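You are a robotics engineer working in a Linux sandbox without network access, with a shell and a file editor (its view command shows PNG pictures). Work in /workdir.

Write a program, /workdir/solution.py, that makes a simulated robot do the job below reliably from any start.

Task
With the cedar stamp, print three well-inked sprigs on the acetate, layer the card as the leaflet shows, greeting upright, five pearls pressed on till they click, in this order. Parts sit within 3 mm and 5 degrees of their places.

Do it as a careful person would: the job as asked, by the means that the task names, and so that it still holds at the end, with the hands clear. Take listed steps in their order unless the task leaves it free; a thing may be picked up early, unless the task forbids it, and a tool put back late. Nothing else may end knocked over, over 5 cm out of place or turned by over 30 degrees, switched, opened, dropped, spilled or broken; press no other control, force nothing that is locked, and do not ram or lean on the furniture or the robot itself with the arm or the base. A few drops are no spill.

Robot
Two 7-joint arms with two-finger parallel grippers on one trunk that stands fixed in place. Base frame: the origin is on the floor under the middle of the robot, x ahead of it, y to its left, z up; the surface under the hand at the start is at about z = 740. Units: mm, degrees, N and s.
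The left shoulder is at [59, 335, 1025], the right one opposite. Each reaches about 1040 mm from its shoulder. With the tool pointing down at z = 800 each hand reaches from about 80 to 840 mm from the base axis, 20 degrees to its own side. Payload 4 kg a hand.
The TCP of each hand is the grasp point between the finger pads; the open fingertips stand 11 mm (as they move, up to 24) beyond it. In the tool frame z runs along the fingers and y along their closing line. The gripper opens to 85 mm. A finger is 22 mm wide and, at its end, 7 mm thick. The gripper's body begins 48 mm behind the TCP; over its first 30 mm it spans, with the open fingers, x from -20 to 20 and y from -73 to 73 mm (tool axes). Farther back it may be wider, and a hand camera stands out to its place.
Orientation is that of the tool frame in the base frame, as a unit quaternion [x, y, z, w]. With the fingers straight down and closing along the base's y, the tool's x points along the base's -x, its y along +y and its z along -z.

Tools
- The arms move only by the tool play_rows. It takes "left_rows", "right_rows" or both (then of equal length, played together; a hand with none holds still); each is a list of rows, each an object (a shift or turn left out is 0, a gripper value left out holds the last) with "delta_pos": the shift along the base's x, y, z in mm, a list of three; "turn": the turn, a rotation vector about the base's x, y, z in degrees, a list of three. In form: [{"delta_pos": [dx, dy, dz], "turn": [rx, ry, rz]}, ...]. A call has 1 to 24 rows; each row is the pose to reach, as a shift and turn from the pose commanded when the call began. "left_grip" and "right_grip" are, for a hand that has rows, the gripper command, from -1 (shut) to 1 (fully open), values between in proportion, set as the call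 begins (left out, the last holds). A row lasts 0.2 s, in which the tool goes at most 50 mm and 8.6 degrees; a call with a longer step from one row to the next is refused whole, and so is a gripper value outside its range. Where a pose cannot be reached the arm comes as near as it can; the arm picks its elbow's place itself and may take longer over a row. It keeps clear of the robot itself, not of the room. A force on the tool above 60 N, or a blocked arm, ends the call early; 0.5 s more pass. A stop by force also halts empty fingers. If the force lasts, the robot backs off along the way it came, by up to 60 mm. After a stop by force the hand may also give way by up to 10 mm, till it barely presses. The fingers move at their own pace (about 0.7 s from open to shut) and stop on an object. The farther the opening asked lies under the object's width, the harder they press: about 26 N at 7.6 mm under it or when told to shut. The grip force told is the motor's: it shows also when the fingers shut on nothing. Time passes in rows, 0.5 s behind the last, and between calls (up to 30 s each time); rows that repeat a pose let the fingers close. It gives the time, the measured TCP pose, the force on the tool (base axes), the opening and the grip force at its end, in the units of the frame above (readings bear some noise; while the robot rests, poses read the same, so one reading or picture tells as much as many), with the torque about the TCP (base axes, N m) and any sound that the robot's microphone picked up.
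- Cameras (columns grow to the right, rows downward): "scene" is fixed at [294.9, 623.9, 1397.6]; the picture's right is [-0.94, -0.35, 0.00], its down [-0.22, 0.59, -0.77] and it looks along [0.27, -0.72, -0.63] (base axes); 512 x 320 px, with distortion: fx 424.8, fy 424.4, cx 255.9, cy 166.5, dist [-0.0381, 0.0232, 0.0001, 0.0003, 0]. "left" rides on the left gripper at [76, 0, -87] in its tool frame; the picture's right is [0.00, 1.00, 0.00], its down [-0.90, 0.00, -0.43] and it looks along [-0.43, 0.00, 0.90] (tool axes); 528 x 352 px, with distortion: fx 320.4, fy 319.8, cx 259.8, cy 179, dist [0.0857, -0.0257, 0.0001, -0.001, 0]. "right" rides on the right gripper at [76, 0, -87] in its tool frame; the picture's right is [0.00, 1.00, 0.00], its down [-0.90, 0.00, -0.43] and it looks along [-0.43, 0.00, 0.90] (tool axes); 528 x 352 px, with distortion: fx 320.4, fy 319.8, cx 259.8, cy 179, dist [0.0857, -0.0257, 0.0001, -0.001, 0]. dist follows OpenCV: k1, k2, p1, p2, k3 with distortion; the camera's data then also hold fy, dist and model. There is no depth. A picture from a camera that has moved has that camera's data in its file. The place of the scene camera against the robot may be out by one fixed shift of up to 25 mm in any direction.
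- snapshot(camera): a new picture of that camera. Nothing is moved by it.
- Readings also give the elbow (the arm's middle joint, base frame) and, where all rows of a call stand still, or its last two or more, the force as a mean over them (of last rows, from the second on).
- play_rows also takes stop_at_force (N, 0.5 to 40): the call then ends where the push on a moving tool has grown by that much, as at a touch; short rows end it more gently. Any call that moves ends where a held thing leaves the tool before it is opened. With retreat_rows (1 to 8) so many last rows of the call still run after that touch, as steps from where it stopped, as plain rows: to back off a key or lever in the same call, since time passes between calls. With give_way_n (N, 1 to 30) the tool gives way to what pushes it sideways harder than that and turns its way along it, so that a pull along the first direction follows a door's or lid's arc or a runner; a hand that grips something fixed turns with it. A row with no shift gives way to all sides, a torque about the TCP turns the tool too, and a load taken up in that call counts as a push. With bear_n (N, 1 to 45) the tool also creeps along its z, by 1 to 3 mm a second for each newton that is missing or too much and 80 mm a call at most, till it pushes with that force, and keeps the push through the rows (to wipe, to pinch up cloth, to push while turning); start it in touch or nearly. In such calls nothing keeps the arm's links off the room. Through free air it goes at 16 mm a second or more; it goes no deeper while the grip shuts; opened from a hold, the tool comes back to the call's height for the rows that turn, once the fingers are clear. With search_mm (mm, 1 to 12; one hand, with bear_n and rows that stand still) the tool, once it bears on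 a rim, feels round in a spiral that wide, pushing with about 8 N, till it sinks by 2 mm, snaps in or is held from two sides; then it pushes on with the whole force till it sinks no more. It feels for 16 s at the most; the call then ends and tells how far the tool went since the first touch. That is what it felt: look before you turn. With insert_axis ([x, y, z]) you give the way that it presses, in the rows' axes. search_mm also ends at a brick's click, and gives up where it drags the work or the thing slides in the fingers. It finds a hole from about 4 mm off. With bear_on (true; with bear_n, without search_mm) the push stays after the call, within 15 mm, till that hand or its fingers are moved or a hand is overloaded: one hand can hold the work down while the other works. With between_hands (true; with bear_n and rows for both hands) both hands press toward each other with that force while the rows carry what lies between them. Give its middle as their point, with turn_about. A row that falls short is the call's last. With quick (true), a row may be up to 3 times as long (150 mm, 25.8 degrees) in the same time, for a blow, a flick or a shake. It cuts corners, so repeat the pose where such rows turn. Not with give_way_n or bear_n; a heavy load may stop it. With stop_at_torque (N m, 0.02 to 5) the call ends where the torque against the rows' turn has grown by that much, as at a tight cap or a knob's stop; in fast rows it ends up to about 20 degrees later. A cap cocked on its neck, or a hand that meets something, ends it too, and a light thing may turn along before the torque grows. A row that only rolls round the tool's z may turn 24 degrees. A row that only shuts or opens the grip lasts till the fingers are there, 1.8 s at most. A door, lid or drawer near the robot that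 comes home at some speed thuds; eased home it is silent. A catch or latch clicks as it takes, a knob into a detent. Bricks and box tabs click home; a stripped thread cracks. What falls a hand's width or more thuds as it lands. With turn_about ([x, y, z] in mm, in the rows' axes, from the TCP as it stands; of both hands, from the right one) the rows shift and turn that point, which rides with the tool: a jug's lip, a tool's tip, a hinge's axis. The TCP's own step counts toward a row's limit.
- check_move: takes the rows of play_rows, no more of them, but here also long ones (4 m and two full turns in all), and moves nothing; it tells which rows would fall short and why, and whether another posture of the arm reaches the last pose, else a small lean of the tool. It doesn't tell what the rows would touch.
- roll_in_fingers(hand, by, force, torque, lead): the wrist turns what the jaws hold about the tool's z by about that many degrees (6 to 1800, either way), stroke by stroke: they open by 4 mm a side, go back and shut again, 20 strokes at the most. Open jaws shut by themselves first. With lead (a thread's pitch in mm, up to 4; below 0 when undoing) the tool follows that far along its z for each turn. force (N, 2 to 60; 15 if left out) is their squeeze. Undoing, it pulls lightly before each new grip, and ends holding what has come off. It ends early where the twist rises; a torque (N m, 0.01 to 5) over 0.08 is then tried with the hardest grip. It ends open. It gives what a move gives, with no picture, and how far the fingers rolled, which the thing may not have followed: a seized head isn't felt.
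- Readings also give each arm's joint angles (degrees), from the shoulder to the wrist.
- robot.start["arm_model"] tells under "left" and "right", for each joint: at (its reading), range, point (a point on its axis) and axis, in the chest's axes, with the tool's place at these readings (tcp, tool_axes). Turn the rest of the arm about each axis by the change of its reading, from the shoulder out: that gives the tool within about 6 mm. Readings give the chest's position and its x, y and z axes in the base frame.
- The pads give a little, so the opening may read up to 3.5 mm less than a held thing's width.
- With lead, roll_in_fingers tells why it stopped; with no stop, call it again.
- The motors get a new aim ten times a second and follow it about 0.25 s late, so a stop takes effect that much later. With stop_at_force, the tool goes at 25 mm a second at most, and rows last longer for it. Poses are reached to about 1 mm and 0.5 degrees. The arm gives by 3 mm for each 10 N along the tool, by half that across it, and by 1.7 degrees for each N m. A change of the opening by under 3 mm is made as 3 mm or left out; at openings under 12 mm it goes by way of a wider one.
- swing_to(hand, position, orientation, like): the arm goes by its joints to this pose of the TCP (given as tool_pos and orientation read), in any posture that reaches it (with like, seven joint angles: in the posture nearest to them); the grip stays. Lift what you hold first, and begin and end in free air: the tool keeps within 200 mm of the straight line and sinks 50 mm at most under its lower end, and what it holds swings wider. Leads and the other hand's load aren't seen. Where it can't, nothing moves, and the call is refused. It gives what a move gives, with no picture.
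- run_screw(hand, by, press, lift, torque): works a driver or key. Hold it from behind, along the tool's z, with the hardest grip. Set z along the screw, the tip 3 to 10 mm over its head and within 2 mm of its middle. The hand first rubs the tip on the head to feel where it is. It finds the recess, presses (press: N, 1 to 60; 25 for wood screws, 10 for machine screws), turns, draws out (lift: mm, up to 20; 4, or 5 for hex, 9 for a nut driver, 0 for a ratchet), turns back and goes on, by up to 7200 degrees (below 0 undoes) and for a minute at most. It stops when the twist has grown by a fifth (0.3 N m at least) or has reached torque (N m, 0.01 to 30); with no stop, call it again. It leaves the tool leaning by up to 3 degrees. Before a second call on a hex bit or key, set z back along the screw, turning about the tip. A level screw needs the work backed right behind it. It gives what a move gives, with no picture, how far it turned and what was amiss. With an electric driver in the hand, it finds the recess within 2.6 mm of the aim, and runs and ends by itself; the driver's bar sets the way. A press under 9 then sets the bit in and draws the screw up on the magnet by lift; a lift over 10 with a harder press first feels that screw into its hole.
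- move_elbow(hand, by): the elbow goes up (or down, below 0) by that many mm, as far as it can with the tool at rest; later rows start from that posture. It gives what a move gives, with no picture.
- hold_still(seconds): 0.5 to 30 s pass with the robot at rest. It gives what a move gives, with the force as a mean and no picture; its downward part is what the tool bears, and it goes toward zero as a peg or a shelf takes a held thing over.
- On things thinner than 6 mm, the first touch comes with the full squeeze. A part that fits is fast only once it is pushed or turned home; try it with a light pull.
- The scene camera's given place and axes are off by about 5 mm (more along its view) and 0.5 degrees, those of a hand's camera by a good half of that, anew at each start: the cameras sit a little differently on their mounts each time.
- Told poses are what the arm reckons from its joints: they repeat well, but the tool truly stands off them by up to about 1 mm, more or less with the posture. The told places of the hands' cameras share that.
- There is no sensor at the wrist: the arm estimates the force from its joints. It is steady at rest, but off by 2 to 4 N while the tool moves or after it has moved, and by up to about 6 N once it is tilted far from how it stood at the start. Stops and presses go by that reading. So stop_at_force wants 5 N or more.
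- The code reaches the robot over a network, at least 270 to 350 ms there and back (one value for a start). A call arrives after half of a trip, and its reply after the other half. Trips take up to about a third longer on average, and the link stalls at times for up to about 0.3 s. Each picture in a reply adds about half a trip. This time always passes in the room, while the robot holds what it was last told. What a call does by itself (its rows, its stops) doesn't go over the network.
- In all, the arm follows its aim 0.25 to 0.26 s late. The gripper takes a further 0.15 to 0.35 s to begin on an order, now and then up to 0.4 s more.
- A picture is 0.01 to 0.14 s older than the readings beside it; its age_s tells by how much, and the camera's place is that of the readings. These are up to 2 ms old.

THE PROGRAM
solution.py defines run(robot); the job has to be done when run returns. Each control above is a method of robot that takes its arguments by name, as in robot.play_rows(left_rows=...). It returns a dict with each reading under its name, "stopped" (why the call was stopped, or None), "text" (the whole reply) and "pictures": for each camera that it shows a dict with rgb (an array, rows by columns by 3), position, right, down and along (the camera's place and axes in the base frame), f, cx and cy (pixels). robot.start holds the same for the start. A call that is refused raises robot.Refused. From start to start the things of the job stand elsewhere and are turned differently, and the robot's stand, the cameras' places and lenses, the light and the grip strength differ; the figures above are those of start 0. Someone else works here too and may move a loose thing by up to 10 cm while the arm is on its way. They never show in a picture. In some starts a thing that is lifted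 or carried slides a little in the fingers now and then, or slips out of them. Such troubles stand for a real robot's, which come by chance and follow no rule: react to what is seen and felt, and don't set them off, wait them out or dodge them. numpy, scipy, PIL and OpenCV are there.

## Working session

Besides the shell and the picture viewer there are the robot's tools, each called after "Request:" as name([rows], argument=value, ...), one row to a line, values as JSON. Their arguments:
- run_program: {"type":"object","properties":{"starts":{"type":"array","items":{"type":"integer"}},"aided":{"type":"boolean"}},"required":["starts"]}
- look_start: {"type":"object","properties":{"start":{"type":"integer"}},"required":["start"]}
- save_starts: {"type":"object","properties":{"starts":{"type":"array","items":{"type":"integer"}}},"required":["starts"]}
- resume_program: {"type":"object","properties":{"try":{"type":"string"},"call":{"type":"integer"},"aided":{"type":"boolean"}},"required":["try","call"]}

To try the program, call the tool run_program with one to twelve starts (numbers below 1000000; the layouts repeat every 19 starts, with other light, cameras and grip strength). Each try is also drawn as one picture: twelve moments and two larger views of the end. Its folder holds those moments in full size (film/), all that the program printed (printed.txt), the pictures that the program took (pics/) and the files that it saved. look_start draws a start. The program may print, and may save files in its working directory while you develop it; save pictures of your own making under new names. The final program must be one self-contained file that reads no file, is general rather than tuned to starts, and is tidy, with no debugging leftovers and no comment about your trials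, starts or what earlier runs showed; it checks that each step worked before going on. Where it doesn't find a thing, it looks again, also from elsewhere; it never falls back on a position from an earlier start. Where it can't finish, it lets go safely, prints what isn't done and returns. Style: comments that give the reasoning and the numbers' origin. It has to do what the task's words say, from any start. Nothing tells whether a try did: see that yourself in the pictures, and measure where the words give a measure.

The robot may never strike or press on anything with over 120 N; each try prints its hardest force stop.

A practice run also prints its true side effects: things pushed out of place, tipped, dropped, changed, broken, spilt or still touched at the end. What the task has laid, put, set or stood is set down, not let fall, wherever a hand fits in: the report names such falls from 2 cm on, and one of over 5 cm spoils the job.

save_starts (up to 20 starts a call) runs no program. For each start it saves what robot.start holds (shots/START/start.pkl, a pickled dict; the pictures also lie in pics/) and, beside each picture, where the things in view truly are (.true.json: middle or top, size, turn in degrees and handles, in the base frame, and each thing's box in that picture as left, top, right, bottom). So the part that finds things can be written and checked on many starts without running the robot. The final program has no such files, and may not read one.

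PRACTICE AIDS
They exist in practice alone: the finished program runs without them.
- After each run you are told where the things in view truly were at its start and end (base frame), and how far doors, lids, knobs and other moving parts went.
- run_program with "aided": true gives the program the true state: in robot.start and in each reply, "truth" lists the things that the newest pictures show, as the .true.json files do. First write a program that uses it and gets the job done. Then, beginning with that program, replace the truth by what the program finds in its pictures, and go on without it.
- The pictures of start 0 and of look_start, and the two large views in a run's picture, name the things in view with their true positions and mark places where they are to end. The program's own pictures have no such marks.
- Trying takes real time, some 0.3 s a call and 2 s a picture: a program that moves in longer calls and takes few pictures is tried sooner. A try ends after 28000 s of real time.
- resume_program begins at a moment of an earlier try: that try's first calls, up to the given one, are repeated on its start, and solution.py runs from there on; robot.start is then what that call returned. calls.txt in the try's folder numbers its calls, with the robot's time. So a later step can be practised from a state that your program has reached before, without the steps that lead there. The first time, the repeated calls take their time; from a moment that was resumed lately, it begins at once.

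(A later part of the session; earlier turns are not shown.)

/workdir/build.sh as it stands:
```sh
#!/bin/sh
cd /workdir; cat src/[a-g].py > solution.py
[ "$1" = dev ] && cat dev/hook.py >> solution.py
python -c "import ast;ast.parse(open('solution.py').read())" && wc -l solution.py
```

```bash
cd /workdir; sed -n 1,380p src/e.py
```

```text
# ---------------------------------------------------------------- the job

# From the leaflet, bottom layer first: x on the card, and the height of the underside.
LAYERS = [(GREEN_BAND, 52.5, 0), (RED_BAND, -46.5, 0), (WINDOW, 0, 5), (GOLD_FRAME, 0, 14),
          (HOLLY, 56, 18), (GREETING, -56, 18)]
PINS = PEGS[:2] + [(56, 0)] + PEGS[2:]  # the third is the holly's own
# The leaflet draws the sprigs at (25, +-26), turned by 127 degrees, and at (-9, 0). There the
# stamp's block would land on the window's rim; these are the nearest places that leave it
# 2 mm, and that keep the prints as far apart as drawn.
SPRIGS = [(23, 21.3, -106), (-13, 0, 0), (23, -21.3, 106)]
FILM, FELT = 1, 10                      # the film's top over the window's underside; the felt's over the tin
BOARD = 0, 0, 175, 310                  # a box round the card's middle: x, y, half x, half y
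# Such boxes and their heights for what is fixed on the board: the wall along its far edge,
# the pairs of rails that the layers lie on, and the blocks of the card's nest.
FIXTURES = [(172, 0, 5, 310, 24)]
FIXTURES += [(x, y + side * 35, half, 3, RAIL_HIGH) for side in (-1, 1)
             for x, y, half in ((122, 0, 14), (-125, 0, 14), (118, -200, 18), (40, -200, 23), (-80, -200, 70))]
FIXTURES += [(a * x, b * y, half_x, half_y, CARD_THICK) for a in (-1, 1) for b in (-1, 1)
             for x, y, half_x, half_y in ((72, 40, 4, 10), (40, 72, 10, 4))]
FINGER = (0, 7), (6, 12), (20, 15)      # a finger's thickness at heights over its tip
HOVER = 55                              # from this far over a grip the camera sees the whole thing
BLOCKED = 20                            # a plan's cost for a finger that has no room; more than all else
LAYER_SQUEEZE = 15                      # N; the holly band begins to buckle at about 24
# Where else to try when a hole misses its peg: rings round the aim, finer than the play.
RETRIES = [(0, 0)] * 2 + [(radius * np.cos(angle), radius * np.sin(angle))
                          for radius, count in ((0.7, 4), (1.4, 8)) for angle in np.arange(count) * 2 * np.pi / count]
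# A pearl finds its pin from 1 mm off, so these tries lie on a honeycomb of 1.2 mm. It is seen
# aslant, so most of its error lies along the hand's x, which is tried first.
PEARL_RETRIES = sorted(((1.2 * i + 0.6 * (j % 2), 1.05 * j) for i in range(-3, 4) for j in range(-2, 3)),
                       key=lambda aside: np.hypot(aside[0], 1.6 * aside[1]))[:25]


@dataclass
class Plan:
    cost: float
    arm: Arm = None
    grip: np.ndarray = None   # the hand's pose in the thing's frame
    opening: float = None     # of the fingers on their way down
    goals: list = None        # the poses that the thing is to be taken to


def grips_on(shape, makeshift):
    """Yields (x, y, yaw, cost) for the ways to take a shape from above. A makeshift grip,
    far off the middle, will do for moving a layer but not for threading it."""
    if shape is PEARL:
        for aside, yaw in itertools.product((0, -4, 4) if makeshift else (0,), range(0, 360, 15)):
            x, y, _ = carry(pose(yaw=yaw), (aside, 0, 0))  # the pads are wider than it, which tells beside a wall
            yield x, y, yaw, abs(aside) / 2
    elif shape is STAMP:
        for yaw in (0, 180):
            yield 0, 0, yaw, 0
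    else:  # across a band, or across one of a frame's four rims; at the middle it hangs level
        middle = (shape.half_x + shape.window) / 2 if shape.window else 0
        alongs = (0, -9, 9) + ((-20, 20, -32, 32) + (() if shape.window else (-50, 50, -62, 62)) if makeshift else ())
        for rim, along, yaw in itertools.product(range(4 if shape.window else 1), alongs, (-90, 90)):
            x, y, _ = carry(pose(yaw=90 * rim), (middle, along, 0))
            yield x, y, yaw + 90 * rim, abs(along) / 15 + rim % 2 / 2


@functools.cache
def leaning_grips(shape, toppled, makeshift):
    """All hand poses on a shape, and their costs.

    The far row is out of reach with the fingers straight down, so the hand may lean. A lean
    about the closing line keeps the pads upright; any other is a makeshift.
    """
    # The tips over the underside: clear of the window's rim when printing, of the top bands
    # under a pearl, and of the film. Other layers are covered over their whole edge.
    lift = 0.5 if toppled else {STAMP: 12, PEARL: 2, WINDOW: 2.3}.get(shape)
    rolls = (0, -5, 5, -10, 10) if makeshift and shape.holes else (0,)
    grips, costs = [], []
    for (x, y, yaw, cost), lean, roll in itertools.product(grips_on(shape, makeshift), range(-24, 25, 4), rolls):
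        corner = 9 * abs(np.sin(np.radians(lean))) + shape.width / 2 * abs(np.sin(np.radians(roll)))
        z = (lift + corner if lift else -0.5) - shape.thick
        grip = pose(x, y, z, yaw, lean, roll) @ pose(z=tip_length(shape.width))
        if not toppled or yaw % 180 == 0:  # a toppled pearl is taken by its flanks
            grips.append(inv(ON_ITS_SIDE) @ grip if toppled else grip)
            costs.append(cost + abs(lean) / 12 + (lean / 14) ** 2 + abs(roll) / 1.5)
    return np.array(grips), np.array(costs)


@functools.cache
def pushing_poses():
    """Hand poses, and their costs, that put the shut fingers' leading corner 1.2 mm over the
    origin, to push along x. The hand leans forwards only, so that this corner is the lowest."""
    ways = list(itertools.product((0, -4, 4), range(0, 25, 4), (0, 180)))
    return (np.array([pose(0, y, 1.2, 0, lean) @ pose(-9, 0, tip_length(0), yaw) for y, lean, yaw in ways]),
            np.array([abs(y) / 4 + lean / 8 for y, lean, _ in ways]))


def finger_points(opening):
    """Points through both open fingers, in the hand's frame; too close for a peg to pass between."""
    return np.array([(x, side * (opening / 2 + share * thick), height - tip_length(opening))
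                     for x in np.linspace(-10, 10, 5) for side in (-1, 1) for share in (0, 0.5, 1)
                     for height, thick in FINGER])


def any_turn(frame, after=np.eye(4)):
    """Choices of goals for a pearl, whose turn does not matter."""
    return [[frame @ pose(yaw=yaw) @ after] for yaw in range(0, 360, 15)]


class Job:
    def __init__(self, robot):
        self.arms, self.refused = [Arm(robot, "left"), Arm(robot, "right")], robot.Refused
        self.card = Thing(CARD, pose(620, 0, 740 + BOARD_THICK + CARD_THICK))  # only where to look first
        self.board = shifted(self.card.frame, z=-CARD_THICK)  # its top, under the card's nest
        self.things = [self.card]
        self.strength = None  # the hardest squeeze, known from the first grip on the stamp
        self.snags = []       # where fingertips have come down on something
        self.label = None     # the picture on the held stamp
        self.first_hold = None
        self.to_do = ["the sprigs"] + [f"the {shape.name}" for shape, *_ in LAYERS] + ["the pearls"]

    def run(self):
        self.get_bearings()
        self.print_sprigs()
        self.done()
        seats = {}
        for shape, x, level in LAYERS:
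            seats[shape] = self.lay(shape, x, level)
            self.done()
        self.set_pearls(seats[HOLLY])
        self.done()

    def done(self):
        print("done:", self.to_do.pop(0))

    # ---- looking

    def over_board(self, height):
        return self.board[2, 3] + height

    def floor(self, points, others=()):
        """The height, under points, of the table, the board and these things on them."""
        heights = self.over_board(np.where(in_box(carry(inv(self.board), points), *BOARD), 0, -BOARD_THICK))
        for other in others:
            local, top = carry(inv(levelled(other.footing)), points), other.footing[2, 3]
            if other.shape is WINDOW:
                heights = np.maximum(heights, (top - WINDOW.thick + FILM) * in_box(local, 0, 0, 50, 50))
            heights = np.maximum(heights, (top + FELT * (other.shape is PAD)) * other.shape.face(local))
        return heights

    def others(self, thing):
        return [other for other in self.things if other.known and other is not thing]

    def spare_place(self, thing):
        """Where to lay a thing down for a better grip. Once the window is on the card, the board
        is flat and free where that lay; before, there is only the thing's own place, if any."""
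        window = self.thing(WINDOW)
        if f"the {WINDOW.name}" in self.to_do:
            return thing.home
        return levelled(window.home, self.floor(window.home[:3, 3]) + thing.shape.thick)

    def thing(self, shape):
        return next(thing for thing in self.things if thing.shape is shape)

    def pearls(self):
        return [thing for thing in self.things if thing.shape is PEARL]

    def take_over(self, arm):
        """One arm works at a time; the other waits at its side."""
        for other in self.arms:
            if other is not arm:
                other.park()

    def view_from(self, arm, station):
        self.take_over(arm)
        arm.travel(station, self.over_board(100), 85)
        return arm.look()

    def get_bearings(self):
        for arm in self.arms:
            arm.unfold()
        views = []
        for arm in self.arms:  # two pictures of each half of the table
            pair = [self.view_from(arm, pose(620, arm.side * 200, 980, arm.side * 90)),
                    self.view_from(arm, pose(640, arm.side * 150, 980, 180, 10))]
            arm.camera.learn_wood(pair)
            views += pair
        if not any(self.spot(self.card, picture) for picture in views[::-1]):
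            self.search(self.card)
        for arm in self.arms[::-1]:
            self.calibrate_on_card(arm)
        for shape in [STAMP, PAD] + [layer[0] for layer in LAYERS] + [PEARL] * len(PINS):
            thing = Thing(shape, self.board)
            self.things.append(thing)
            if not any(self.spot(thing, picture) for picture in views):
                with contextlib.suppress(Trouble):  # it may come into view once others are gone
                    self.search(thing)

    def calibrate_on_card(self, arm):
        """The cameras sit up to 6 mm off their told places. Four views of the pegs give that
        error, a touch gives the card's height, and the pictures give its printed notes."""
        for height in (100, 115):
            pictures, fits = [], []
            self.board = levelled(self.card.frame, self.over_board(0))
            for yaw in (270, 180, 90, 30):
                picture = self.view_from(arm, self.board @ pose(z=CARD_THICK + height, yaw=arm.side * yaw) @ pose(8))
                for fit in itertools.islice(recognise(picture, self.card, self.floor), 1):
                    pictures.append(picture)
                    fits.append(fit)
            if len(fits) < 3:
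                self.search(self.card)
                continue
            over = levelled(fits[-1].frame) @ pose(z=tip_length(0), yaw=arm.side * 90)
            arm.move(shifted(over, z=45), opening=0)
            arm.move(shifted(over, z=11))
            if arm.lower(shifted(over, z=-11)):
                raise Trouble("the card is not where it was seen")
            top = arm.pose[2, 3] - tip_length(0)
            arm.rise(70, 25)
            card = calibrate(pictures, fits, top)
            if card.match > 0.75:
                self.card.frame, self.board = card.frame, shifted(card.frame, z=-CARD_THICK)
                frames = [fit_outline([picture], CARD, card.frame, [1, 1, 1, 0.1, 0.1, 1], (2, 1.5, 1)).frame
                          for picture in pictures]
                arm.camera.notes = Pattern.learn(pictures, frames, 58, 62, 11)
                return
        raise Trouble(f"the {arm.name} camera cannot make out the card's pegs")

    def spot(self, thing, picture, seen=0.6):
        """Updates a thing's pose from a picture; False if the picture does not show it."""
        unmoved = thing.known and not thing.toppled and refine([picture], thing.shape, thing.frame, seen, thing.fallen)
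        floor = functools.partial(self.floor, others=self.others(thing) if thing.fallen else ())
        fits = [unmoved] if unmoved else recognise(picture, thing, floor, seen)
        if thing.shape is PEARL:
            fits = sorted((fit for fit in fits if self.may_be_pearl(thing, picture, fit)),
                          key=lambda fit: gap(fit.frame, thing.frame)[0])
        for fit in fits:
            thing.frame, thing.known = fit.frame, True
            return True
        return False

    def may_be_pearl(self, pearl, picture, fit):
        """It must not be one of the others, nor drawn on the leaflet, which stands from 40 mm
        behind the board. A poor likeness counts only near where the pearl fell."""
        others = [other.frame for other in self.others(pearl) if other.shape is PEARL]
        return (all(gap(picture.at_height(fit.frame, other[2, 3]), other)[0] > 14 for other in others)
                and (inv(self.board) @ fit.frame)[0, 3] < BOARD[2] + 40
                and (fit.match > 0.72 or gap(fit.frame, pearl.frame)[0] < 150))

    def look_closer(self, thing, pictures):
        """One picture leaves a thing's height unsure by 4 mm; two from different heights tell it."""
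        if thing.shape.holes:
            fit = fit_outline(pictures, thing.shape, thing.frame, [4, 4, 5, 4, 4, 2], (3, 1.5, 1, 1))
            fit = fit if fit.match > 0.65 else None
        else:
            fit = refine(pictures if thing.fallen else pictures[-1:], thing.shape, thing.frame, 0.2, thing.fallen)
        thing.known = bool(fit)
        if fit:
            thing.frame = levelled(fit.frame) if tilt_of(fit.frame) < 1.5 else fit.frame
        return thing.known

    def search(self, thing):
        """Looks along the table, first near where a thing was last, then from the other side."""
        thing.known = False
        x, middle, z = self.board[:3, 3] + (0, 0, 180)
        for turn in (90, 270):
            for y in sorted(middle + np.arange(-440, 441, 110), key=lambda y: abs(y - thing.frame[1, 3])):
                arm = self.arms[int(y < 0)]
                station = pose(x, y, z, arm.side * turn)
                if np.isfinite(arm.strain(station)) and self.spot(thing, self.view_from(arm, station)):
                    return
        raise Trouble(f"the {thing.shape.name} is nowhere to be seen")

    def view_of(self, thing):
        """A close picture from right over a thing, which is measured in it."""
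        for _ in range(3):
            stations = [(arm, shifted(pose(yaw=arm.side * yaw), *thing.frame[:3, 3] + 75 * UP))
                        for arm in self.arms for yaw in (90, 180)]
            arm, station = min(stations, key=lambda choice: choice[0].posture(choice[1])[0])
            expected, picture = thing.frame, self.view_from(arm, station)
            if not self.spot(thing, picture, 0.45):
                self.search(thing)
            elif gap(expected, thing.frame)[0] < 15:
                return picture
        raise Trouble(f"the {thing.shape.name} cannot be seen from close by")

    def track_card(self, picture):
        """The card has 1 mm of play in its nest, so its notes are read anew before each step."""
        fit = picture.camera.notes.fit([picture], levelled(self.card.frame), [2, 2, 1, 0.1, 0.1, 1])
        if fit.seen > 0.06:
            self.card.frame = fit.frame
        return fit.seen > 0.06

    def measure_hold(self, arm, picture):
        """Updates the held thing's pose in the hand; False if it cannot be made out."""
        shape, fits = arm.held.shape, []
        # The pads leave it free to slide along x and z and to turn about y.
        middle = pose(z=3 - tip_length(arm.opening))
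        for x, z, pitch in itertools.product((0, -6, 6), (0, -5), (0, -7, 7, -15, 15)):
            guess = picture.hand @ middle @ pose(x, 0, z, 0, pitch) @ inv(middle) @ arm.hold
            if shape is STAMP:
                fit = self.label.fit([picture], guess, [3, 1, 3, 1, 3, 2])
            elif shape is PEARL:
                fit = fit_outline([picture], shape, guess, [2, 2, 0.7, 0.3, 0.3, 0.1], (3, 1.5, 1))
            else:  # one picture tells its height worse than the two before the grip did
                fit = fit_outline([picture], replace(shape, half_x=shape.half_x - shape.squash / 2), guess,
                                  [4, 3, 0.3, 2, 3, 3], (4, 2, 1, 1), inv(arm.hold) @ middle)
            if fit.seen > 0.2 and fit.match > 0.6:  # a slide has to be borne out clearly
                fits.append((fit.match - 0.15 * bool(x or z or pitch), fit.frame))
                if fits[-1][0] > 0.7:
                    break
        if fits:
            arm.hold = inv(picture.hand) @ max(fits, key=lambda scored: scored[0])[1]
        return bool(fits)

    # ---- taking and putting down

    def plan(self, thing, choices, makeshift=False):
        """The best arm and grip for a thing. Each choice is a list of poses to take it to."""
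        grips, costs = leaning_grips(thing.shape, thing.toppled, makeshift)
        hands = (thing.frame if tilt_of(thing.frame) > 4 else levelled(thing.frame)) @ grips
        # The fingers come down 6 mm off its sides, or 2.5 mm where there is no room for that.
        openings, skyline = thing.shape.width + np.array([12, 5]), self.skyline(thing)
        crowding = np.array([self.crowding(skyline, hands, opening) + rank for rank, opening in enumerate(openings)])
        best = Plan(np.inf)
        for arm in self.arms:
            taking = costs + crowding.min(0) + arm.strain(shifted(hands, z=HOVER))
            for goals in choices:
                total = taking + sum(arm.strain(shifted(goal @ grips, z=25)) for goal in goals)
                if thing.shape is PEARL and not thing.toppled:  # with the camera over the card, to read its notes
                    eyes = goals[0] @ grips @ arm.camera.on_hand
                    total = total + norm(eyes[:, :2, 3] - self.card.frame[:2, 3], axis=1) / 60
                k = total.argmin()
                if total[k] < best.cost:
                    best = Plan(total[k], arm, grips[k], openings[crowding[:, k].argmin()], goals)
        return best

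    def skyline(self, thing):
        """Returns a function that gives the height of all but this thing under points near it."""
        half, middle = 180, thing.frame[:3, 3]
        points = grid(half, half, 1) + middle
        on_board, on_card = carry(inv(self.board), points), carry(inv(self.card.frame), points)
        heights = self.floor(points, self.others(thing))
        for *box, height in FIXTURES:
            heights = np.maximum(heights, self.over_board(height) * in_box(on_board, *box))
        for x, y in PEGS:
            heights[in_box(on_card, x, y, PEG_RADIUS, PEG_RADIUS)] = self.over_board(CARD_THICK + PIN_TOP)
        heights = cv2.dilate(heights, np.ones((4, 4)), anchor=(1, 1))  # 1.5 mm to spare
        return lambda at: heights[tuple(np.moveaxis((at - middle + half)[..., :2].astype(int).clip(0, 2 * half), -1, 0))]

    def crowding(self, skyline, hands, opening):
        """Costs, by hand pose, for fingers that would come down on something else."""
        fingers = finger_points(opening) @ hands[:, :3, :3].transpose(0, 2, 1) + hands[:, None, :3, 3]
        under = skyline(fingers)
        # Tips may go a little under a layer that lies on rails, or on the board itself.
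        blocked = (fingers[..., 2] < under - 3) & (under > self.over_board(1))
        snagged = sum((norm((fingers - snag)[..., :2], axis=2) < 3).any(1) for snag in self.snags)
        return BLOCKED * (blocked.any(1) + blocked.mean(1)) + 3 * snagged

    def push_clear(self, thing):
        """Pushes a hemmed-in layer by one edge, with shut fingers, to where they fit round it.
        Returns False if it has no free way."""
        shape, skyline = thing.shape, self.skyline(thing)
        sole = carry(thing.frame, grid(shape.half_x - 3, shape.half_y - 3, 3, -shape.thick))
        support = skyline(sole).max()
        if abs(sole[..., 2] - support).max() > 5:  # it leans, or hangs on a peg
            return False
        origin, best = levelled(thing.frame, support + shape.thick), Plan(BLOCKED)
        pushers, costs = pushing_poses()
        for side, length in itertools.product(range(4), (25, 55, 85)):
            foot = origin @ pose(yaw=90 * side) @ pose(-(shape.half_x, shape.half_y)[side % 2] - 6, 0, -shape.thick)
            steps = [pose(*(step * foot[:3, 0])) for step in range(0, length + 6, 5)]
            thing.frame = goal = steps[-2] @ origin
            if max(skyline(carry(step, sole)).max() for step in steps) > support or self.floor(goal[:3, 3]) < self.over_board(0):
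                continue
            pushing = (costs + self.plan(thing, [[goal]], True).cost + length / 40
                       + np.max([self.crowding(skyline, step @ foot @ pushers, 0) for step in steps], 0))
            for arm in self.arms:
                total = pushing + arm.strain(shifted(foot @ pushers, z=HOVER)) + arm.strain(steps[-1] @ foot @ pushers)
                if total.min() < best.cost:
                    start = foot @ pushers[total.argmin()]
                    best = Plan(total.min(), arm, goals=[start, steps[-1] @ start, goal])
        thing.frame = origin
        if best.arm:
            arm, (start, end, thing.frame) = best.arm, best.goals
```

```bash
cd /workdir; sed -n 381,741p src/e.py
```

```text
            self.take_over(arm)
            arm.travel(shifted(start, z=30), self.over_board(80), 0)
            arm.lower(start, 1.5)
            arm.settle(start, tolerance=1.5)
            arm.lower(end, 3, 12)
            arm.rise(HOVER)
        return bool(best.arm)

    def pick(self, thing, aims):
        """Takes a thing and lifts it a little. Returns the plan that it went by.

        aims() gives lists of choices for the thing as it lies. All but the first are detours,
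        worth taking only to get round a blocked grip or the end of the arm's reach.
        """
        shape = thing.shape
        for _ in range(8):
            if not thing.known:
                self.search(thing)
            plans = [self.plan(thing, choices, rank > 0) for rank, choices in enumerate(aims())]
            plan = plans[np.argmin([plan.cost + 8 * rank for rank, plan in enumerate(plans)])]
            if not plan.arm:
                raise Trouble(f"the {shape.name} lies out of reach")
            arm, expected = plan.arm, thing.frame
            self.take_over(arm)
            arm.travel(shifted(expected @ plan.grip, z=HOVER), self.over_board(80), plan.opening)
            pictures = [arm.look()]
            thing.known = self.spot(thing, pictures[0], 0.45)
            if not thing.known or (np.array(gap(expected, thing.frame)) > (10, 25 if thing.toppled else 10)).any():
                continue
            if plan.cost >= BLOCKED and shape.holes and self.push_clear(thing):
                continue
            free = arm.lower(shifted(thing.frame @ plan.grip, z=min(shape.thick + 12, 20)), 3)
            if free and self.look_closer(thing, pictures + [arm.look()]) and self.close_on(thing, plan):
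                arm.rise(12, 4)
                return plan
            if thing.known:
                self.snags += [carry(thing.frame @ plan.grip, (0, side * (plan.opening / 2 + 4), -tip_length(plan.opening)))
                               for side in (-1, 1)]
            arm.rise(HOVER)
        raise Trouble(f"the {shape.name} could not be gripped")

    def close_on(self, thing, plan):
        """The last 18 mm down, and the grip. False if the fingers meet something, or miss."""
        shape, arm, target = thing.shape, plan.arm, thing.frame @ plan.grip
        tips = carry(target, list(itertools.product((-9, 9), (-shape.width / 2, shape.width / 2), [-tip_length(shape.width)])))
        target = shifted(target, z=max(0, *(self.floor(tips) + 0.5 - tips[:, 2])))
        if not arm.settle(shifted(target, z=min(shape.thick + 6, 18)), tolerance=0.8):
            return False
        arm.lower(target, 1.5)
        if arm.pose[2, 3] - target[2, 3] > 2:  # a tip may stand on a rail, but not on the thing
            return False
        if not arm.take(shape.width, LAYER_SQUEEZE / self.strength if shape.holes else 1):
            arm.grip(plan.opening)
            return False
        arm.held, arm.hold = thing, inv(arm.pose) @ thing.frame
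        thing.home = thing.frame if thing.home is None else thing.home
        self.strength = self.strength or arm.squeeze
        return True

    def bring(self, arm, frame, clearance):
        """Carries the held thing to a pose, with its underside that far over the board."""
        target = frame @ inv(arm.hold)
        arm.travel(target, target[2, 3] + self.over_board(clearance) + arm.held.shape.thick - frame[2, 3])

    def put_down(self, arm, frame):
        """Feels for the floor from 14 mm up, as the thing may have slid down in the fingers."""
        thing = arm.held
        self.bring(arm, shifted(frame, z=14), 26 if thing.shape is STAMP else 48)
        arm.lower(shifted(frame @ inv(arm.hold), z=-9))
        arm.let_go(12)
        arm.rise(HOVER)
        thing.frame = frame

    def give_up(self):
        """Sets down whatever is held, right where it is, and takes the hands away."""
        for arm in self.arms:
            with contextlib.suppress(Trouble, self.refused):
                if arm.held:
                    arm.lower(shifted(arm.pose, z=-70), 2)
                    arm.let_go()
                    arm.rise(HOVER)
            with contextlib.suppress(self.refused):
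                arm.park()

    # ---- printing

    def print_sprigs(self):
        places = [pose(x, y, FILM - WINDOW.thick, yaw) for x, y, yaw in SPRIGS]
        for _ in range(2):
            self.stamp_at([place @ pose(z=STAMP.thick) for place in places])
            picture = self.view_of(self.thing(WINDOW))
            places = [place for place in places if not shows_print(picture, self.thing(WINDOW).frame @ place)]
            if not places:
                return
        raise Trouble("the stamp leaves no print")

    def stamp_at(self, places):
        """Inks the stamp afresh for each place on the window, prints there, and puts it back."""
        stamp, window, pad = self.thing(STAMP), self.thing(WINDOW), self.thing(PAD)

        def aims():
            home = [stamp.frame if stamp.home is None else stamp.home]
            sprigs = [] if stamp.fallen else [window.frame @ place for place in places]
            return [[home + sprigs], [home + sprigs[:1]]]

        for _ in range(10):
            for thing in (window, pad):
                if not thing.known:
                    self.search(thing)
            try:
                arm = self.pick(stamp, aims).arm
                # After a fall it may sit askew in the fingers, so it is first put back.
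                if not stamp.fallen and self.learn_label(arm):
                    while places and self.ink(arm, pad) and self.press_sprig(arm, window, places[0]):
                        places.pop(0)
                self.put_down(arm, stamp.home)
                stamp.fallen = False
                if not places:
                    return
            except Dropped as trouble:
                print(trouble)
        raise Trouble("the stamp could not be brought to print")

    def learn_label(self, arm):
        """Measures the stamp in the hand, and keeps its top's picture to notice any sliding."""
        picture = arm.look()
        fit = refine([picture], STAMP, picture.hand @ arm.hold)
        if fit:
            arm.hold = self.first_hold = inv(picture.hand) @ fit.frame
            self.label = Pattern.learn([picture], [fit.frame], 18, 14, 9)
        return bool(fit)

    def aim_stamp(self, arm, thing, place):
        """Brings the stamp to 6 mm over a pose on a thing, looking there and on the way. Returns
        the hand's pose at contact, or None if the thing is gone or the stamp has slid too far."""
        def contact(height=0):
            return shifted(thing.frame @ place @ inv(arm.hold), z=height)

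        for _ in range(4):
            if not np.isfinite(arm.strain(contact())):
                return None
            self.bring(arm, shifted(thing.frame @ place, z=16), 26)
            moved = self.look_past_stamp(arm, thing)
            if moved < 8 and arm.settle(contact(6), tolerance=0.6):
                moved = self.look_past_stamp(arm, thing)
                if moved < 2:
                    return contact()
            if np.isinf(moved):
                return None
        return None

    def look_past_stamp(self, arm, thing):
        """Measures the held stamp and the thing under it. Returns how far that lies from where
        it was taken to be (mm or degrees); infinitely far if either is not as it should be."""
        expected, picture = thing.frame, arm.look()
        if not self.measure_hold(arm, picture) or max(gap(self.first_hold, arm.hold)) > 3.5:
            return np.inf
        picture.hide(carry(picture.hand @ arm.hold, list(itertools.product((-21, 21), (-19, 19), (0, -STAMP.thick)))))
        thing.known = self.spot(thing, picture, 0.3)
        return max(gap(expected, thing.frame)) if thing.known else np.inf

    def ink(self, arm, pad):
        """Ink builds up dab by dab; four at 14 N fill the die without blotting it."""
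        top = FELT + STAMP.thick
        turns = [pose(z=top, yaw=yaw) for yaw in (0, 90, 180, 270)]
        place = min(turns, key=lambda place: arm.strain(pad.frame @ place @ inv(arm.hold))
                    + abs(arm.coordinates(pad.frame @ place @ inv(arm.hold))[5] - arm.coordinates(arm.pose)[5]) / 180)
        contact = self.aim_stamp(arm, pad, place)
        if contact is None:
            return False
        for along in (-9, -3, 3, 9):
            dab = shifted(contact, *(along * pad.frame[:3, 1]))
            arm.move(shifted(dab, z=5))
            if arm.lower(shifted(dab, z=-9)) or arm.pose[2, 3] - dab[2, 3] > 4:
                pad.known = False
                return False
            arm.bear(min(14, 0.6 * self.strength), 1.6)
            arm.rise(10, 7)
        return True

    def press_sprig(self, arm, window, place):
        """One print: 16 N for 4 s is firm, yet under the 22 N that slide the stamp in the fingers."""
        for inward in (0, 0.08):
            contact = self.aim_stamp(arm, window, shifted(place, *(-inward * place[:2, 3])))
            if contact is None:
                return False
            arm.settle(shifted(contact, z=6), tolerance=0.6)
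            if arm.lower(shifted(contact, z=-9)):
                break
            if arm.pose[2, 3] - contact[2, 3] < 2:  # on the rim, the block would stand 3 mm higher
                arm.bear(min(16, 0.65 * self.strength), 4.8)
                arm.rise(22, 4)
                return True
        window.known = False
        return False

    # ---- layers

    def lay(self, shape, x, level):
        """Puts a layer on its pegs. Returns its pose on the card, as both show in one picture."""
        thing, place = self.thing(shape), pose(x, 0, level + shape.thick)

        def aims():
            spare = self.spare_place(thing)
            return [[[self.card.frame @ place]], [] if spare is None else [[spare], [spare @ pose(yaw=180)]]]

        for _ in range(8):
            try:
                plan = self.pick(thing, aims)
                arm, goal, origin = plan.arm, plan.goals[0], thing.frame
                if gap(goal, self.card.frame @ place)[0] > 20:
                    self.put_down(arm, goal)
                elif not self.thread(arm, x, level):
                    self.put_down(arm, origin)
                else:
                    arm.let_go()
                    if self.is_seated(arm, thing, place):
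                        return inv(self.card.frame) @ thing.frame
                    thing.fallen = True
            except Dropped as trouble:
                print(trouble)
        raise Trouble(f"the {shape.name} does not go down on its pegs")

    def thread(self, arm, x, level):
        """Lowers the held layer over its pegs. A hole that is more than its play off catches on
        the peg's shoulder; the layer is then lifted, measured again and tried a little aside."""
        shape = arm.held.shape

        def at(z, aside=(0, 0)):
            return self.card.frame @ pose(x + aside[0], aside[1], z + shape.thick)

        def height():
            return (inv(self.card.frame) @ arm.pose @ arm.hold)[2, 3] - shape.thick

        self.bring(arm, at(PIN_TOP + 6), CARD_THICK + PIN_TOP + 8)
        for aside in RETRIES:
            picture = arm.look()
            if not (self.measure_hold(arm, picture) and self.track_card(picture)):
                return False
            to_hand, holes = inv(arm.hold), carry(arm.hold, [(*hole, 0) for hole in shape.holes])
            arm.settle(at(PIN_TOP + 4, aside) @ to_hand, holes, 1)
            if arm.lower(at(SHOULDER + 2.5, aside) @ to_hand):
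                arm.settle(at(SHOULDER + 2.5, aside) @ to_hand, holes)
                arm.lower(at(SHOULDER - 4, aside) @ to_hand, 0.8)
                if height() < SHOULDER - 2 and self.hangs_level(arm):
                    arm.lower(shifted(arm.pose, z=level - 2 - height()))
                    if height() < level + 10:  # a fingertip may land first; the pegs guide the rest
                        return True
            arm.rise(PIN_TOP + 6 - height(), 3)
        return False

    def hangs_level(self, arm):
        """A layer that catches at one end tips in the fingers before the arm feels it."""
        self.measure_hold(arm, arm.look())
        return np.ptp(carry(arm.pose @ arm.hold, [(*hole, 0) for hole in arm.held.shape.holes])[:, 2]) < 2.8

    def is_seated(self, arm, thing, place):
        """Looks twice on the way up. The task allows 3 mm; no corner may be off by more than 2.5."""
        pictures = []
        for _ in range(2):
            arm.rise(HOVER / 2)
            pictures.append(arm.look())
        self.track_card(pictures[-1])
        goal = thing.frame = self.card.frame @ place
        corners = list(itertools.product((-thing.shape.half_x, thing.shape.half_x), (-56, 56), [0]))
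        return self.look_closer(thing, pictures) and abs(carry(thing.frame, corners) - carry(goal, corners)).max() < 2.5

    # ---- pearls

    def set_pearls(self, holly):
        """Presses a pearl onto each peg, and one onto the pin of the holly band, whose pose on the card is given."""
        pearls = self.pearls()
        # The pin that is hardest to reach comes first, and gets the handiest pearl.
        places = [pose(*((x, y) if y else holly[:2, 3]), SHOULDER + PEARL_HIGH)
                  for x, y in sorted(PINS, key=lambda pin: (-pin[0], pin[1]))]
        for place in places:
            pearl = min(pearls, key=lambda thing: (not thing.known, self.plan(thing, any_turn(self.card.frame @ place)).cost))
            pearls.remove(pearl)
            try:
                self.set_pearl(pearl, place)
            except Trouble as trouble:
                print(trouble)
                self.give_up()
        # A last look, from high enough to leave the hand well clear of the card.
        picture = self.view_from(self.arms[1], self.board @ pose(z=170, yaw=-90))
        missing = sum(colour_share(picture, PEARL, carry(self.card.frame @ place, grid(4, 4, 1, -PEARL_RADIUS))) < 0.4
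                      for place in places)
        if missing:
            raise Trouble(f"{missing} of the pearls are not on")

    def set_pearl(self, pearl, place):
        spare = self.spare_place(pearl)

        def aims():
            if not pearl.toppled:
                return [any_turn(self.card.frame @ place), any_turn(spare)]
            # Let go within 30 degrees of upright, it rights itself. Else it is laid handier first.
            return [any_turn(spare, pose(pitch=-tilt)) for tilt in (15, 30)] + [any_turn(spare, ON_ITS_SIDE)]

        for _ in range(10):
            try:
                plan = self.pick(pearl, aims)
                arm, goal = plan.arm, plan.goals[0]
                if gap(goal, spare)[0] > 20:
                    origin = pearl.frame
                    if self.press_pearl(arm, place @ pose(yaw=yaw_of(goal) - yaw_of(self.card.frame))):
                        arm.let_go()
                        arm.rise(HOVER)
                        pearl.frame = self.card.frame @ place
                        return
                    goal = origin
                self.put_down(arm, goal)
                pearl.known, pearl.fallen = False, True
            except Dropped as trouble:
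                print(trouble)
        raise Trouble("a pearl does not click onto its pin")

    def press_pearl(self, arm, place):
        """A pearl slides freely over its pin and clicks at 6 to 10 N. Off centre it stands on
        the pin's tip, 8 mm higher; it is then tried a little aside."""
        rise = PIN_TOP - SHOULDER

        def hand_at(height, aside=(0, 0)):
            hand = self.card.frame @ pose(z=height) @ place @ inv(arm.hold)
            return shifted(hand, *carry(pose(yaw=yaw_of(hand)), (*aside, 0)))

        self.bring(arm, self.card.frame @ pose(z=rise + 12) @ place, 48)
        for aside in PEARL_RETRIES:
            if abs(arm.opening - PEARL.width) > 1.2:  # it has slid down to its dome, or sits askew
                return False
            picture = arm.look()
            self.measure_hold(arm, picture)
            self.track_card(picture)
            arm.settle(hand_at(rise + 6, aside), [arm.hold[:3, 3]])
            arm.heard = ""
            arm.lower(hand_at(-2, aside), 0.8)
            height = arm.pose[2, 3] - hand_at(0)[2, 3]
            if height < rise / 2 and self.clicks(arm):
                return True
            arm.rise(hand_at(rise + 8)[2, 3] - arm.pose[2, 3], 4)
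            if not rise / 2 <= height <= rise + 2.5:  # it is not held as it was thought to be
                return False
        return False

    @staticmethod
    def clicks(arm):
        """Presses ever harder until the pearl is heard to snap on; the arm gives 0.5 mm for each N."""
        for force in (13, 19, 26):
            arm.lower(shifted(arm.pose, z=-force * 0.8), force / 22, force)
            if "snap" in arm.heard or "click" in arm.heard:
                return True
        return False


def run(robot):
    job = Job(robot)
    try:
        job.run()
    except (Trouble, robot.Refused) as trouble:
        print(f"{trouble}; not done: {', '.join(job.to_do)}")
        job.give_up()
```

```bash
cd /workdir; cat dev/hook.py; cat dev/x_carry.py; cat dev/x_drop.py; cat dev/x_stamp.py; cat dev/summ.py; cat dev/sub.py; ls runs | tail -40
```

```text
# ======================= development wrapper
import pickle as _pk, time as _time, traceback as _tb
np.set_printoptions(suppress=True, precision=2, linewidth=200)
_log = open('dev.log', 'w'); _st = {'n': 0, 'truth': None, 'calls': 0, 'clock': 0}
def _L(*a): print(f"[{_st['calls']} t{_st['clock']:.0f}]", *a, file=_log, flush=True)
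_KEY = {'card back':'card back','green band':'green spacer','red band':'red ribbon','acetate window':'acetate','gold frame':'gold','holly band':'holly','greeting band':'greeting','stamp':'stamp','ink pad':'ink pad','pearl':'pearl'}
def _tr(shape, T):
    c = [t for t in _st['truth'] or [] if _KEY[shape.name] in t['name']]
    if not c: return ''
    t = min(c, key=lambda t: norm(np.array(t['centre'][:2]) - T[:2, 3]))
    return f"TRUE {t['centre']} y{t['yaw']+90} t{t['tilt']} z{t['foot_top_z']}"
class _R:
    def __init__(s, r): s.r = r; s.start = r.start; s.Refused = r.Refused
    def __getattr__(s, k):
        def f(**kw):
            o = getattr(s.r, k)(**kw); _st['calls'] += 1
            if o.get('truth'): _st['truth'] = o['truth']
            _st['clock'] = o.get('clock', _st['clock']); _st['o'] = o
            if k == 'play_rows':
                h = 'left' if 'left_rows' in kw else 'right'
                ex = [l[:150] for l in o['text'].split('\n') if not l.startswith(('left_', 'right_', 'chest', 'clock')) and 'joints allow' not in l]
                _L('  .', h[0], len(kw[h + '_rows']), {a: b for a, b in kw.items() if 'rows' not in a} or '', o[h + '_tool_pos'], 'F', o[h + '_contact_force'], 'w', o[h + '_grip_width'], o[h + '_finger_force'], 'J7', o[h + '_joint angles'][6], ex or '')
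            return o
        return f
_look = Arm.look
def _look2(s):
    p = _look(s); _st['n'] += 1
    _pk.dump({'data': _st['o']['pictures'][s.name], 'arm': s.name, 'tcp': s.pose[:3, 3], 'w': s.opening, 'cam': (s.camera.on_hand, s.camera.error, s.camera.wood, s.camera.offset), 'held': s.held and s.held.shape.name, 'hold': s.hold, 'truth': _st['o'].get('truth'), 'card': _st['job'].card.frame, 'things': [(t.shape.name, t.frame, t.known, t.fallen) for t in _st['job'].things]}, open(f"p{_st['n']:03d}.pkl", 'wb'))
    _L('look', _st['n'], s.name); return p
Arm.look = _look2
def _wrap(cls, name, after):
    g = getattr(cls, name)
    def f(s, *a, **k):
        r = g(s, *a, **k); m = after(s, r, *a, **k)
        if m: _L(name, m)
        return r
    setattr(cls, name, f)
_last = {}
def _keep(name, owner=None):
    g = getattr(owner, name) if owner else globals()[name]
    def f(*a, **k):
        r = g(*a, **k); _last[name] = r; _last['n' + name] = _last.get('n' + name, 0) + 1; return r
    setattr(owner, name, f) if owner else globals().__setitem__(name, f)
_keep('fit_outline'); _keep('fit', Pattern)
def _q(n): f = _last.get(n); return f'm{f.match:.2f} s{f.seen:.2f}' if f else ''
def _v(T): return np.r_[T[:3, 3], Rotation.from_matrix(T[:3, :3]).as_euler('ZYX', degrees=True)]
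_wrap(Job, 'get_bearings', lambda s, r: str([(t.shape.name) for t in s.things if not t.known]) + ' unknown')
_wrap(Job, 'view_from', lambda s, r, *a: None)
_wrap(Job, 'spot', lambda s, r, th, p, *a: (r or a) and f"{th.shape.name} {r} {_v(th.frame)} {_q('fit' if th.shape is STAMP else 'fit_outline')} {_tr(th.shape, th.frame)}")
_wrap(Job, 'calibrate_on_card', lambda s, r, arm: f"{arm.name} err {arm.camera.error} card {_v(s.card.frame)} wood {np.exp(arm.camera.wood)} spots {len(arm.camera.notes.spots)}")
_wrap(Job, 'track_card', lambda s, r, p: f"{r} {_v(s.card.frame)} {_q('fit')} {_tr(CARD, s.card.frame)}")
_wrap(Job, 'measure_hold', lambda s, r, arm, p: f"{arm.held.shape.name} {r} {_v(arm.hold)} {_q('fit' if arm.held.shape is STAMP else 'fit_outline')} n{_last.get('nfit_outline')} at {_v(p.hand @ arm.hold)[:4]} {_tr(arm.held.shape, p.hand @ arm.hold)}")
_wrap(Job, 'plan', lambda s, r, th, c, m=False: None)
_wrap(Job, 'pick', lambda s, r, th, c: f"{th.shape.name} {r.arm.name} cost {r.cost:.1f} open {r.opening} hold {_v(r.arm.hold)} sq {r.arm.squeeze} goal {_v(r.goals[0])[:4]}")
_wrap(Job, 'look_closer', lambda s, r, th, ps: f"{th.shape.name} {r} {_v(th.frame)} {_q('fit' if th.shape is STAMP else 'fit_outline')} {_tr(th.shape, th.frame)}")
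_wrap(Job, 'is_seated', lambda s, r, p, th, pl: f"{th.shape.name} {r} {_v(inv(s.card.frame @ pl) @ th.frame)} {_q('fit_outline')} {_tr(th.shape, th.frame)}")
for _n in ('hangs_level', 'thread', 'press_pearl', 'ink', 'press_sprig', 'learn_label', 'close_on'): _wrap(Job, _n, lambda s, r, *a: f"=> {r}")
_wrap(Job, 'push_clear', lambda s, r, th: f'PUSH {r} {_v(th.frame)}')
_SH = {s.name: s for s in list(globals().values()) if isinstance(s, Slab)}
class _P(_pk.Pickler):
    def persistent_id(s, o): return o.name if isinstance(o, Slab) and _SH.get(o.name) is o else 'robot' if isinstance(o, _R) else 'refused' if isinstance(o, type) and issubclass(o, Exception) else ('class', o.__name__) if isinstance(o, type) and globals().get(o.__name__) is o and o.__module__ == Job.__module__ else None
_srch = Job.search
def _search2(s, th):
    if th.fallen: _P(open(f"job{_st['calls']:04d}.pkl", 'wb')).dump(s)
    return _srch(s, th)
Job.search = _search2
def _resume(robot, path):
    class U(_pk.Unpickler):
        def persistent_load(s, k): return robot if k == 'robot' else robot.Refused if k == 'refused' else globals()[k[1]] if isinstance(k, tuple) else _SH[k]
    J = _st['job'] = U(open(path, 'rb')).load(); [a.read(robot.start) for a in J.arms]
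    return J
_wrap(Job, 'search', lambda s, r, th: 'SEARCHED ' + th.shape.name)
_sp = shows_print
def shows_print(picture, frame):
    points = grid(19, 16, 0.5); colours, seen = picture.colours(carry(frame, points)); w = colours[..., 1] + colours[..., 2]
    r = _sp(picture, frame); _L('print', r, seen.mean(), w[seen & (sprig(points, 1) > 0.5)].mean() - np.median(w[seen & (sprig(points, 2) < 0.3)])); return r
_wrap(Arm, 'settle', lambda s, r, *a, **k: not r and '=> False')
_wrap(Job, 'put_down', lambda s, r, arm, T: f'PUT DOWN {_v(T)}')
_init = Job.__init__
def _init2(s, r): _st['job'] = s; _init(s, r)
Job.__init__ = _init2
_DROP = {}; _dropped = {}; _rng = np.random.default_rng()
_play = Arm.play
def _play2(s, frames, opening=None, guard=None):
    if s.held and not guard and opening is None and s.held.shape.name in _DROP and gap(s.pose, frames[-1])[0] > 8:
        p, most = _DROP[s.held.shape.name]
        hit = np.nonzero(_rng.random(len(frames)) < p)[0]
        if len(hit) and _dropped.get(id(s.held), 0) < most:
            _dropped[id(s.held)] = _dropped.get(id(s.held), 0) + 1; k = int(hit[0]); t = s.held
            if k > 1: _play(s, frames[:k - 1])
            try: _play(s, frames[max(k - 1, 0):k + 2], s.opening + 5); _play(s, [s.pose])
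            finally: _L('FORCED DROP', t.shape.name, _v(s.pose @ s.hold))
    return _play(s, frames, opening, guard)
Arm.play = _play2
_run = run
def run(robot):
    try: _run(_R(robot))
    except Exception: _L(_tb.format_exc()); raise
    _L('END cpu', _time.process_time())
_wrap(Job, 'look_past_stamp', lambda s, r, arm, th: f'{th.shape.name} moved {r:.2f}')
_ONCE = {}; _WHAT = {'green band': 1, 'red band': 1, 'acetate window': 1, 'gold frame': 1, 'holly band': 1, 'greeting band': 1}
_move = Arm.move
def _move2(s, target, pace=35, opening=None, guard=None):
    t = s.held
    if t and not guard and norm((target - s.pose)[:2, 3]) > 30 and _ONCE.get(id(t), 0) < _WHAT.get(t.shape.name, 0):
        _ONCE[id(t)] = _ONCE.get(id(t), 0) + 1; f = _rng.uniform(0.15, 0.95)
        a = s.coordinates(s.pose); st = a + f * (s.coordinates(target) - a)
        _move(s, from_vector([*st[:5], 0]) @ pose(yaw=st[5]), pace)
        _L('FORCED DROP', t.shape.name, f'{f:.2f}', _v(s.pose @ s.hold))
        try: _play(s, [s.pose], s.opening + 8); _play(s, [s.pose])
        except Dropped: _move(s, shifted(target, z=3)); raise
    return _move(s, target, pace, opening, guard)
Arm.move = _move2
def _nostamp(s):
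    st = s.thing(STAMP); s.put_down(s.pick(st, lambda: [[[st.frame]]]).arm, st.home)
Job.print_sprigs = _nostamp
_set_pearls = Job.set_pearls
Job.set_pearls = lambda s, h: s.view_from(s.arms[1], s.board @ pose(z=170, yaw=-90))
_DROP.update({'green band': (0.06, 1), 'red band': (0.06, 1), 'acetate window': (0.06, 1), 'gold frame': (0.06, 1), 'holly band': (0.12, 1), 'greeting band': (0.12, 1), 'pearl': (0.08, 1)})
_DROP.update({'stamp': (0.04, 3)})
def _short(s):
    s.get_bearings(); s.print_sprigs(); s.done()
Job.run = _short
import sys, re, glob
for d in sys.argv[1:]:
  for d in sorted(glob.glob(f'/workdir/runs/{d}*')):
    L = open(d + '/dev.log').read().split('\n')
    pr = [l for l in open(d + '/printed.txt').read().split('\n') if l and not l.startswith('done:')]
    ev = [l for l in L if '  . ' not in l]
    def c(k): return sum(k in l for l in ev)
    print('==', d.split('/')[-1], ev[-2][:40], f"picks {c('] pick ')} holds {c('measure_hold')} tracks {c('track_card')} searches {c('SEARCHED')}", pr)
    for l in ev:
        m = re.search(r' m(\d\.\d\d) s', l)
        if 'False' in l or 'None' in l or ('SEARCHED' in l and 'greeting' not in l) or 'FORCED' in l or 'PUSH' in l or ('PUT DOWN' in l and ' 76' not in l) or ('] pick' in l and float(l.split('cost ')[1].split()[0]) > 7) or 'Error' in l or ("unknown" in l and '[] unk' not in l and "['greeting band'] unk" not in l) or (m and float(m[1]) < 0.78 and ('measure_hold' in l or 'is_seated' in l)): print('  ', l[:200])
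    for l in L:
        if '  . ' in l and ('reach' in l or 'thud' in l or 'left the' in l or 'above 60' in l or 'blocked' in l or 'leaves' in l): print('  ', l[:260])
def sub(f, a, b):
    f = '/workdir/' + f; s = open(f).read(); assert s.count(a) == 1, (f, s.count(a), a); open(f, 'w').write(s.replace(a, b))
def between(f, a, b, new):
    f = '/workdir/' + f; s = open(f).read(); assert s.count(a) == 1, (f, s.count(a), a); i = s.index(a); j = s.index(b, i + 1) if b else len(s)
    open(f, 'w').write(s[:i] + new + s[j:])
026_start12
026_start13
026_start14
026_start15
026_start16
026_start17
027_start10
027_start12
028_start0
028_start2
028_start4
028_start8
029_start15
029_start2
029_start21
029_start4
030_start10
030_start4
030_start8
031_start1
031_start3
031_start5
031_start7
032_start22
032_start23
032_start24
032_start25
032_start26
032_start27
032_start28
032_start29
033_start22
034_start22
035_start22
036_start0
036_start1
036_start2
036_start3
036_start6
036_start9
```

```bash
cd /workdir; ./build.sh dev; awk 'length>120{print FILENAME": "FNR": "length}' src/*.py
```

```text
1726 solution.py
src/c.py: 254: 128
src/c.py: 324: 121
src/c.py: 341: 126
src/c.py: 436: 122
src/d.py: 102: 127
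src/e.py: 344: 121
src/e.py: 369: 129
src/e.py: 417: 124
src/e.py: 425: 127
src/e.py: 657: 126
```

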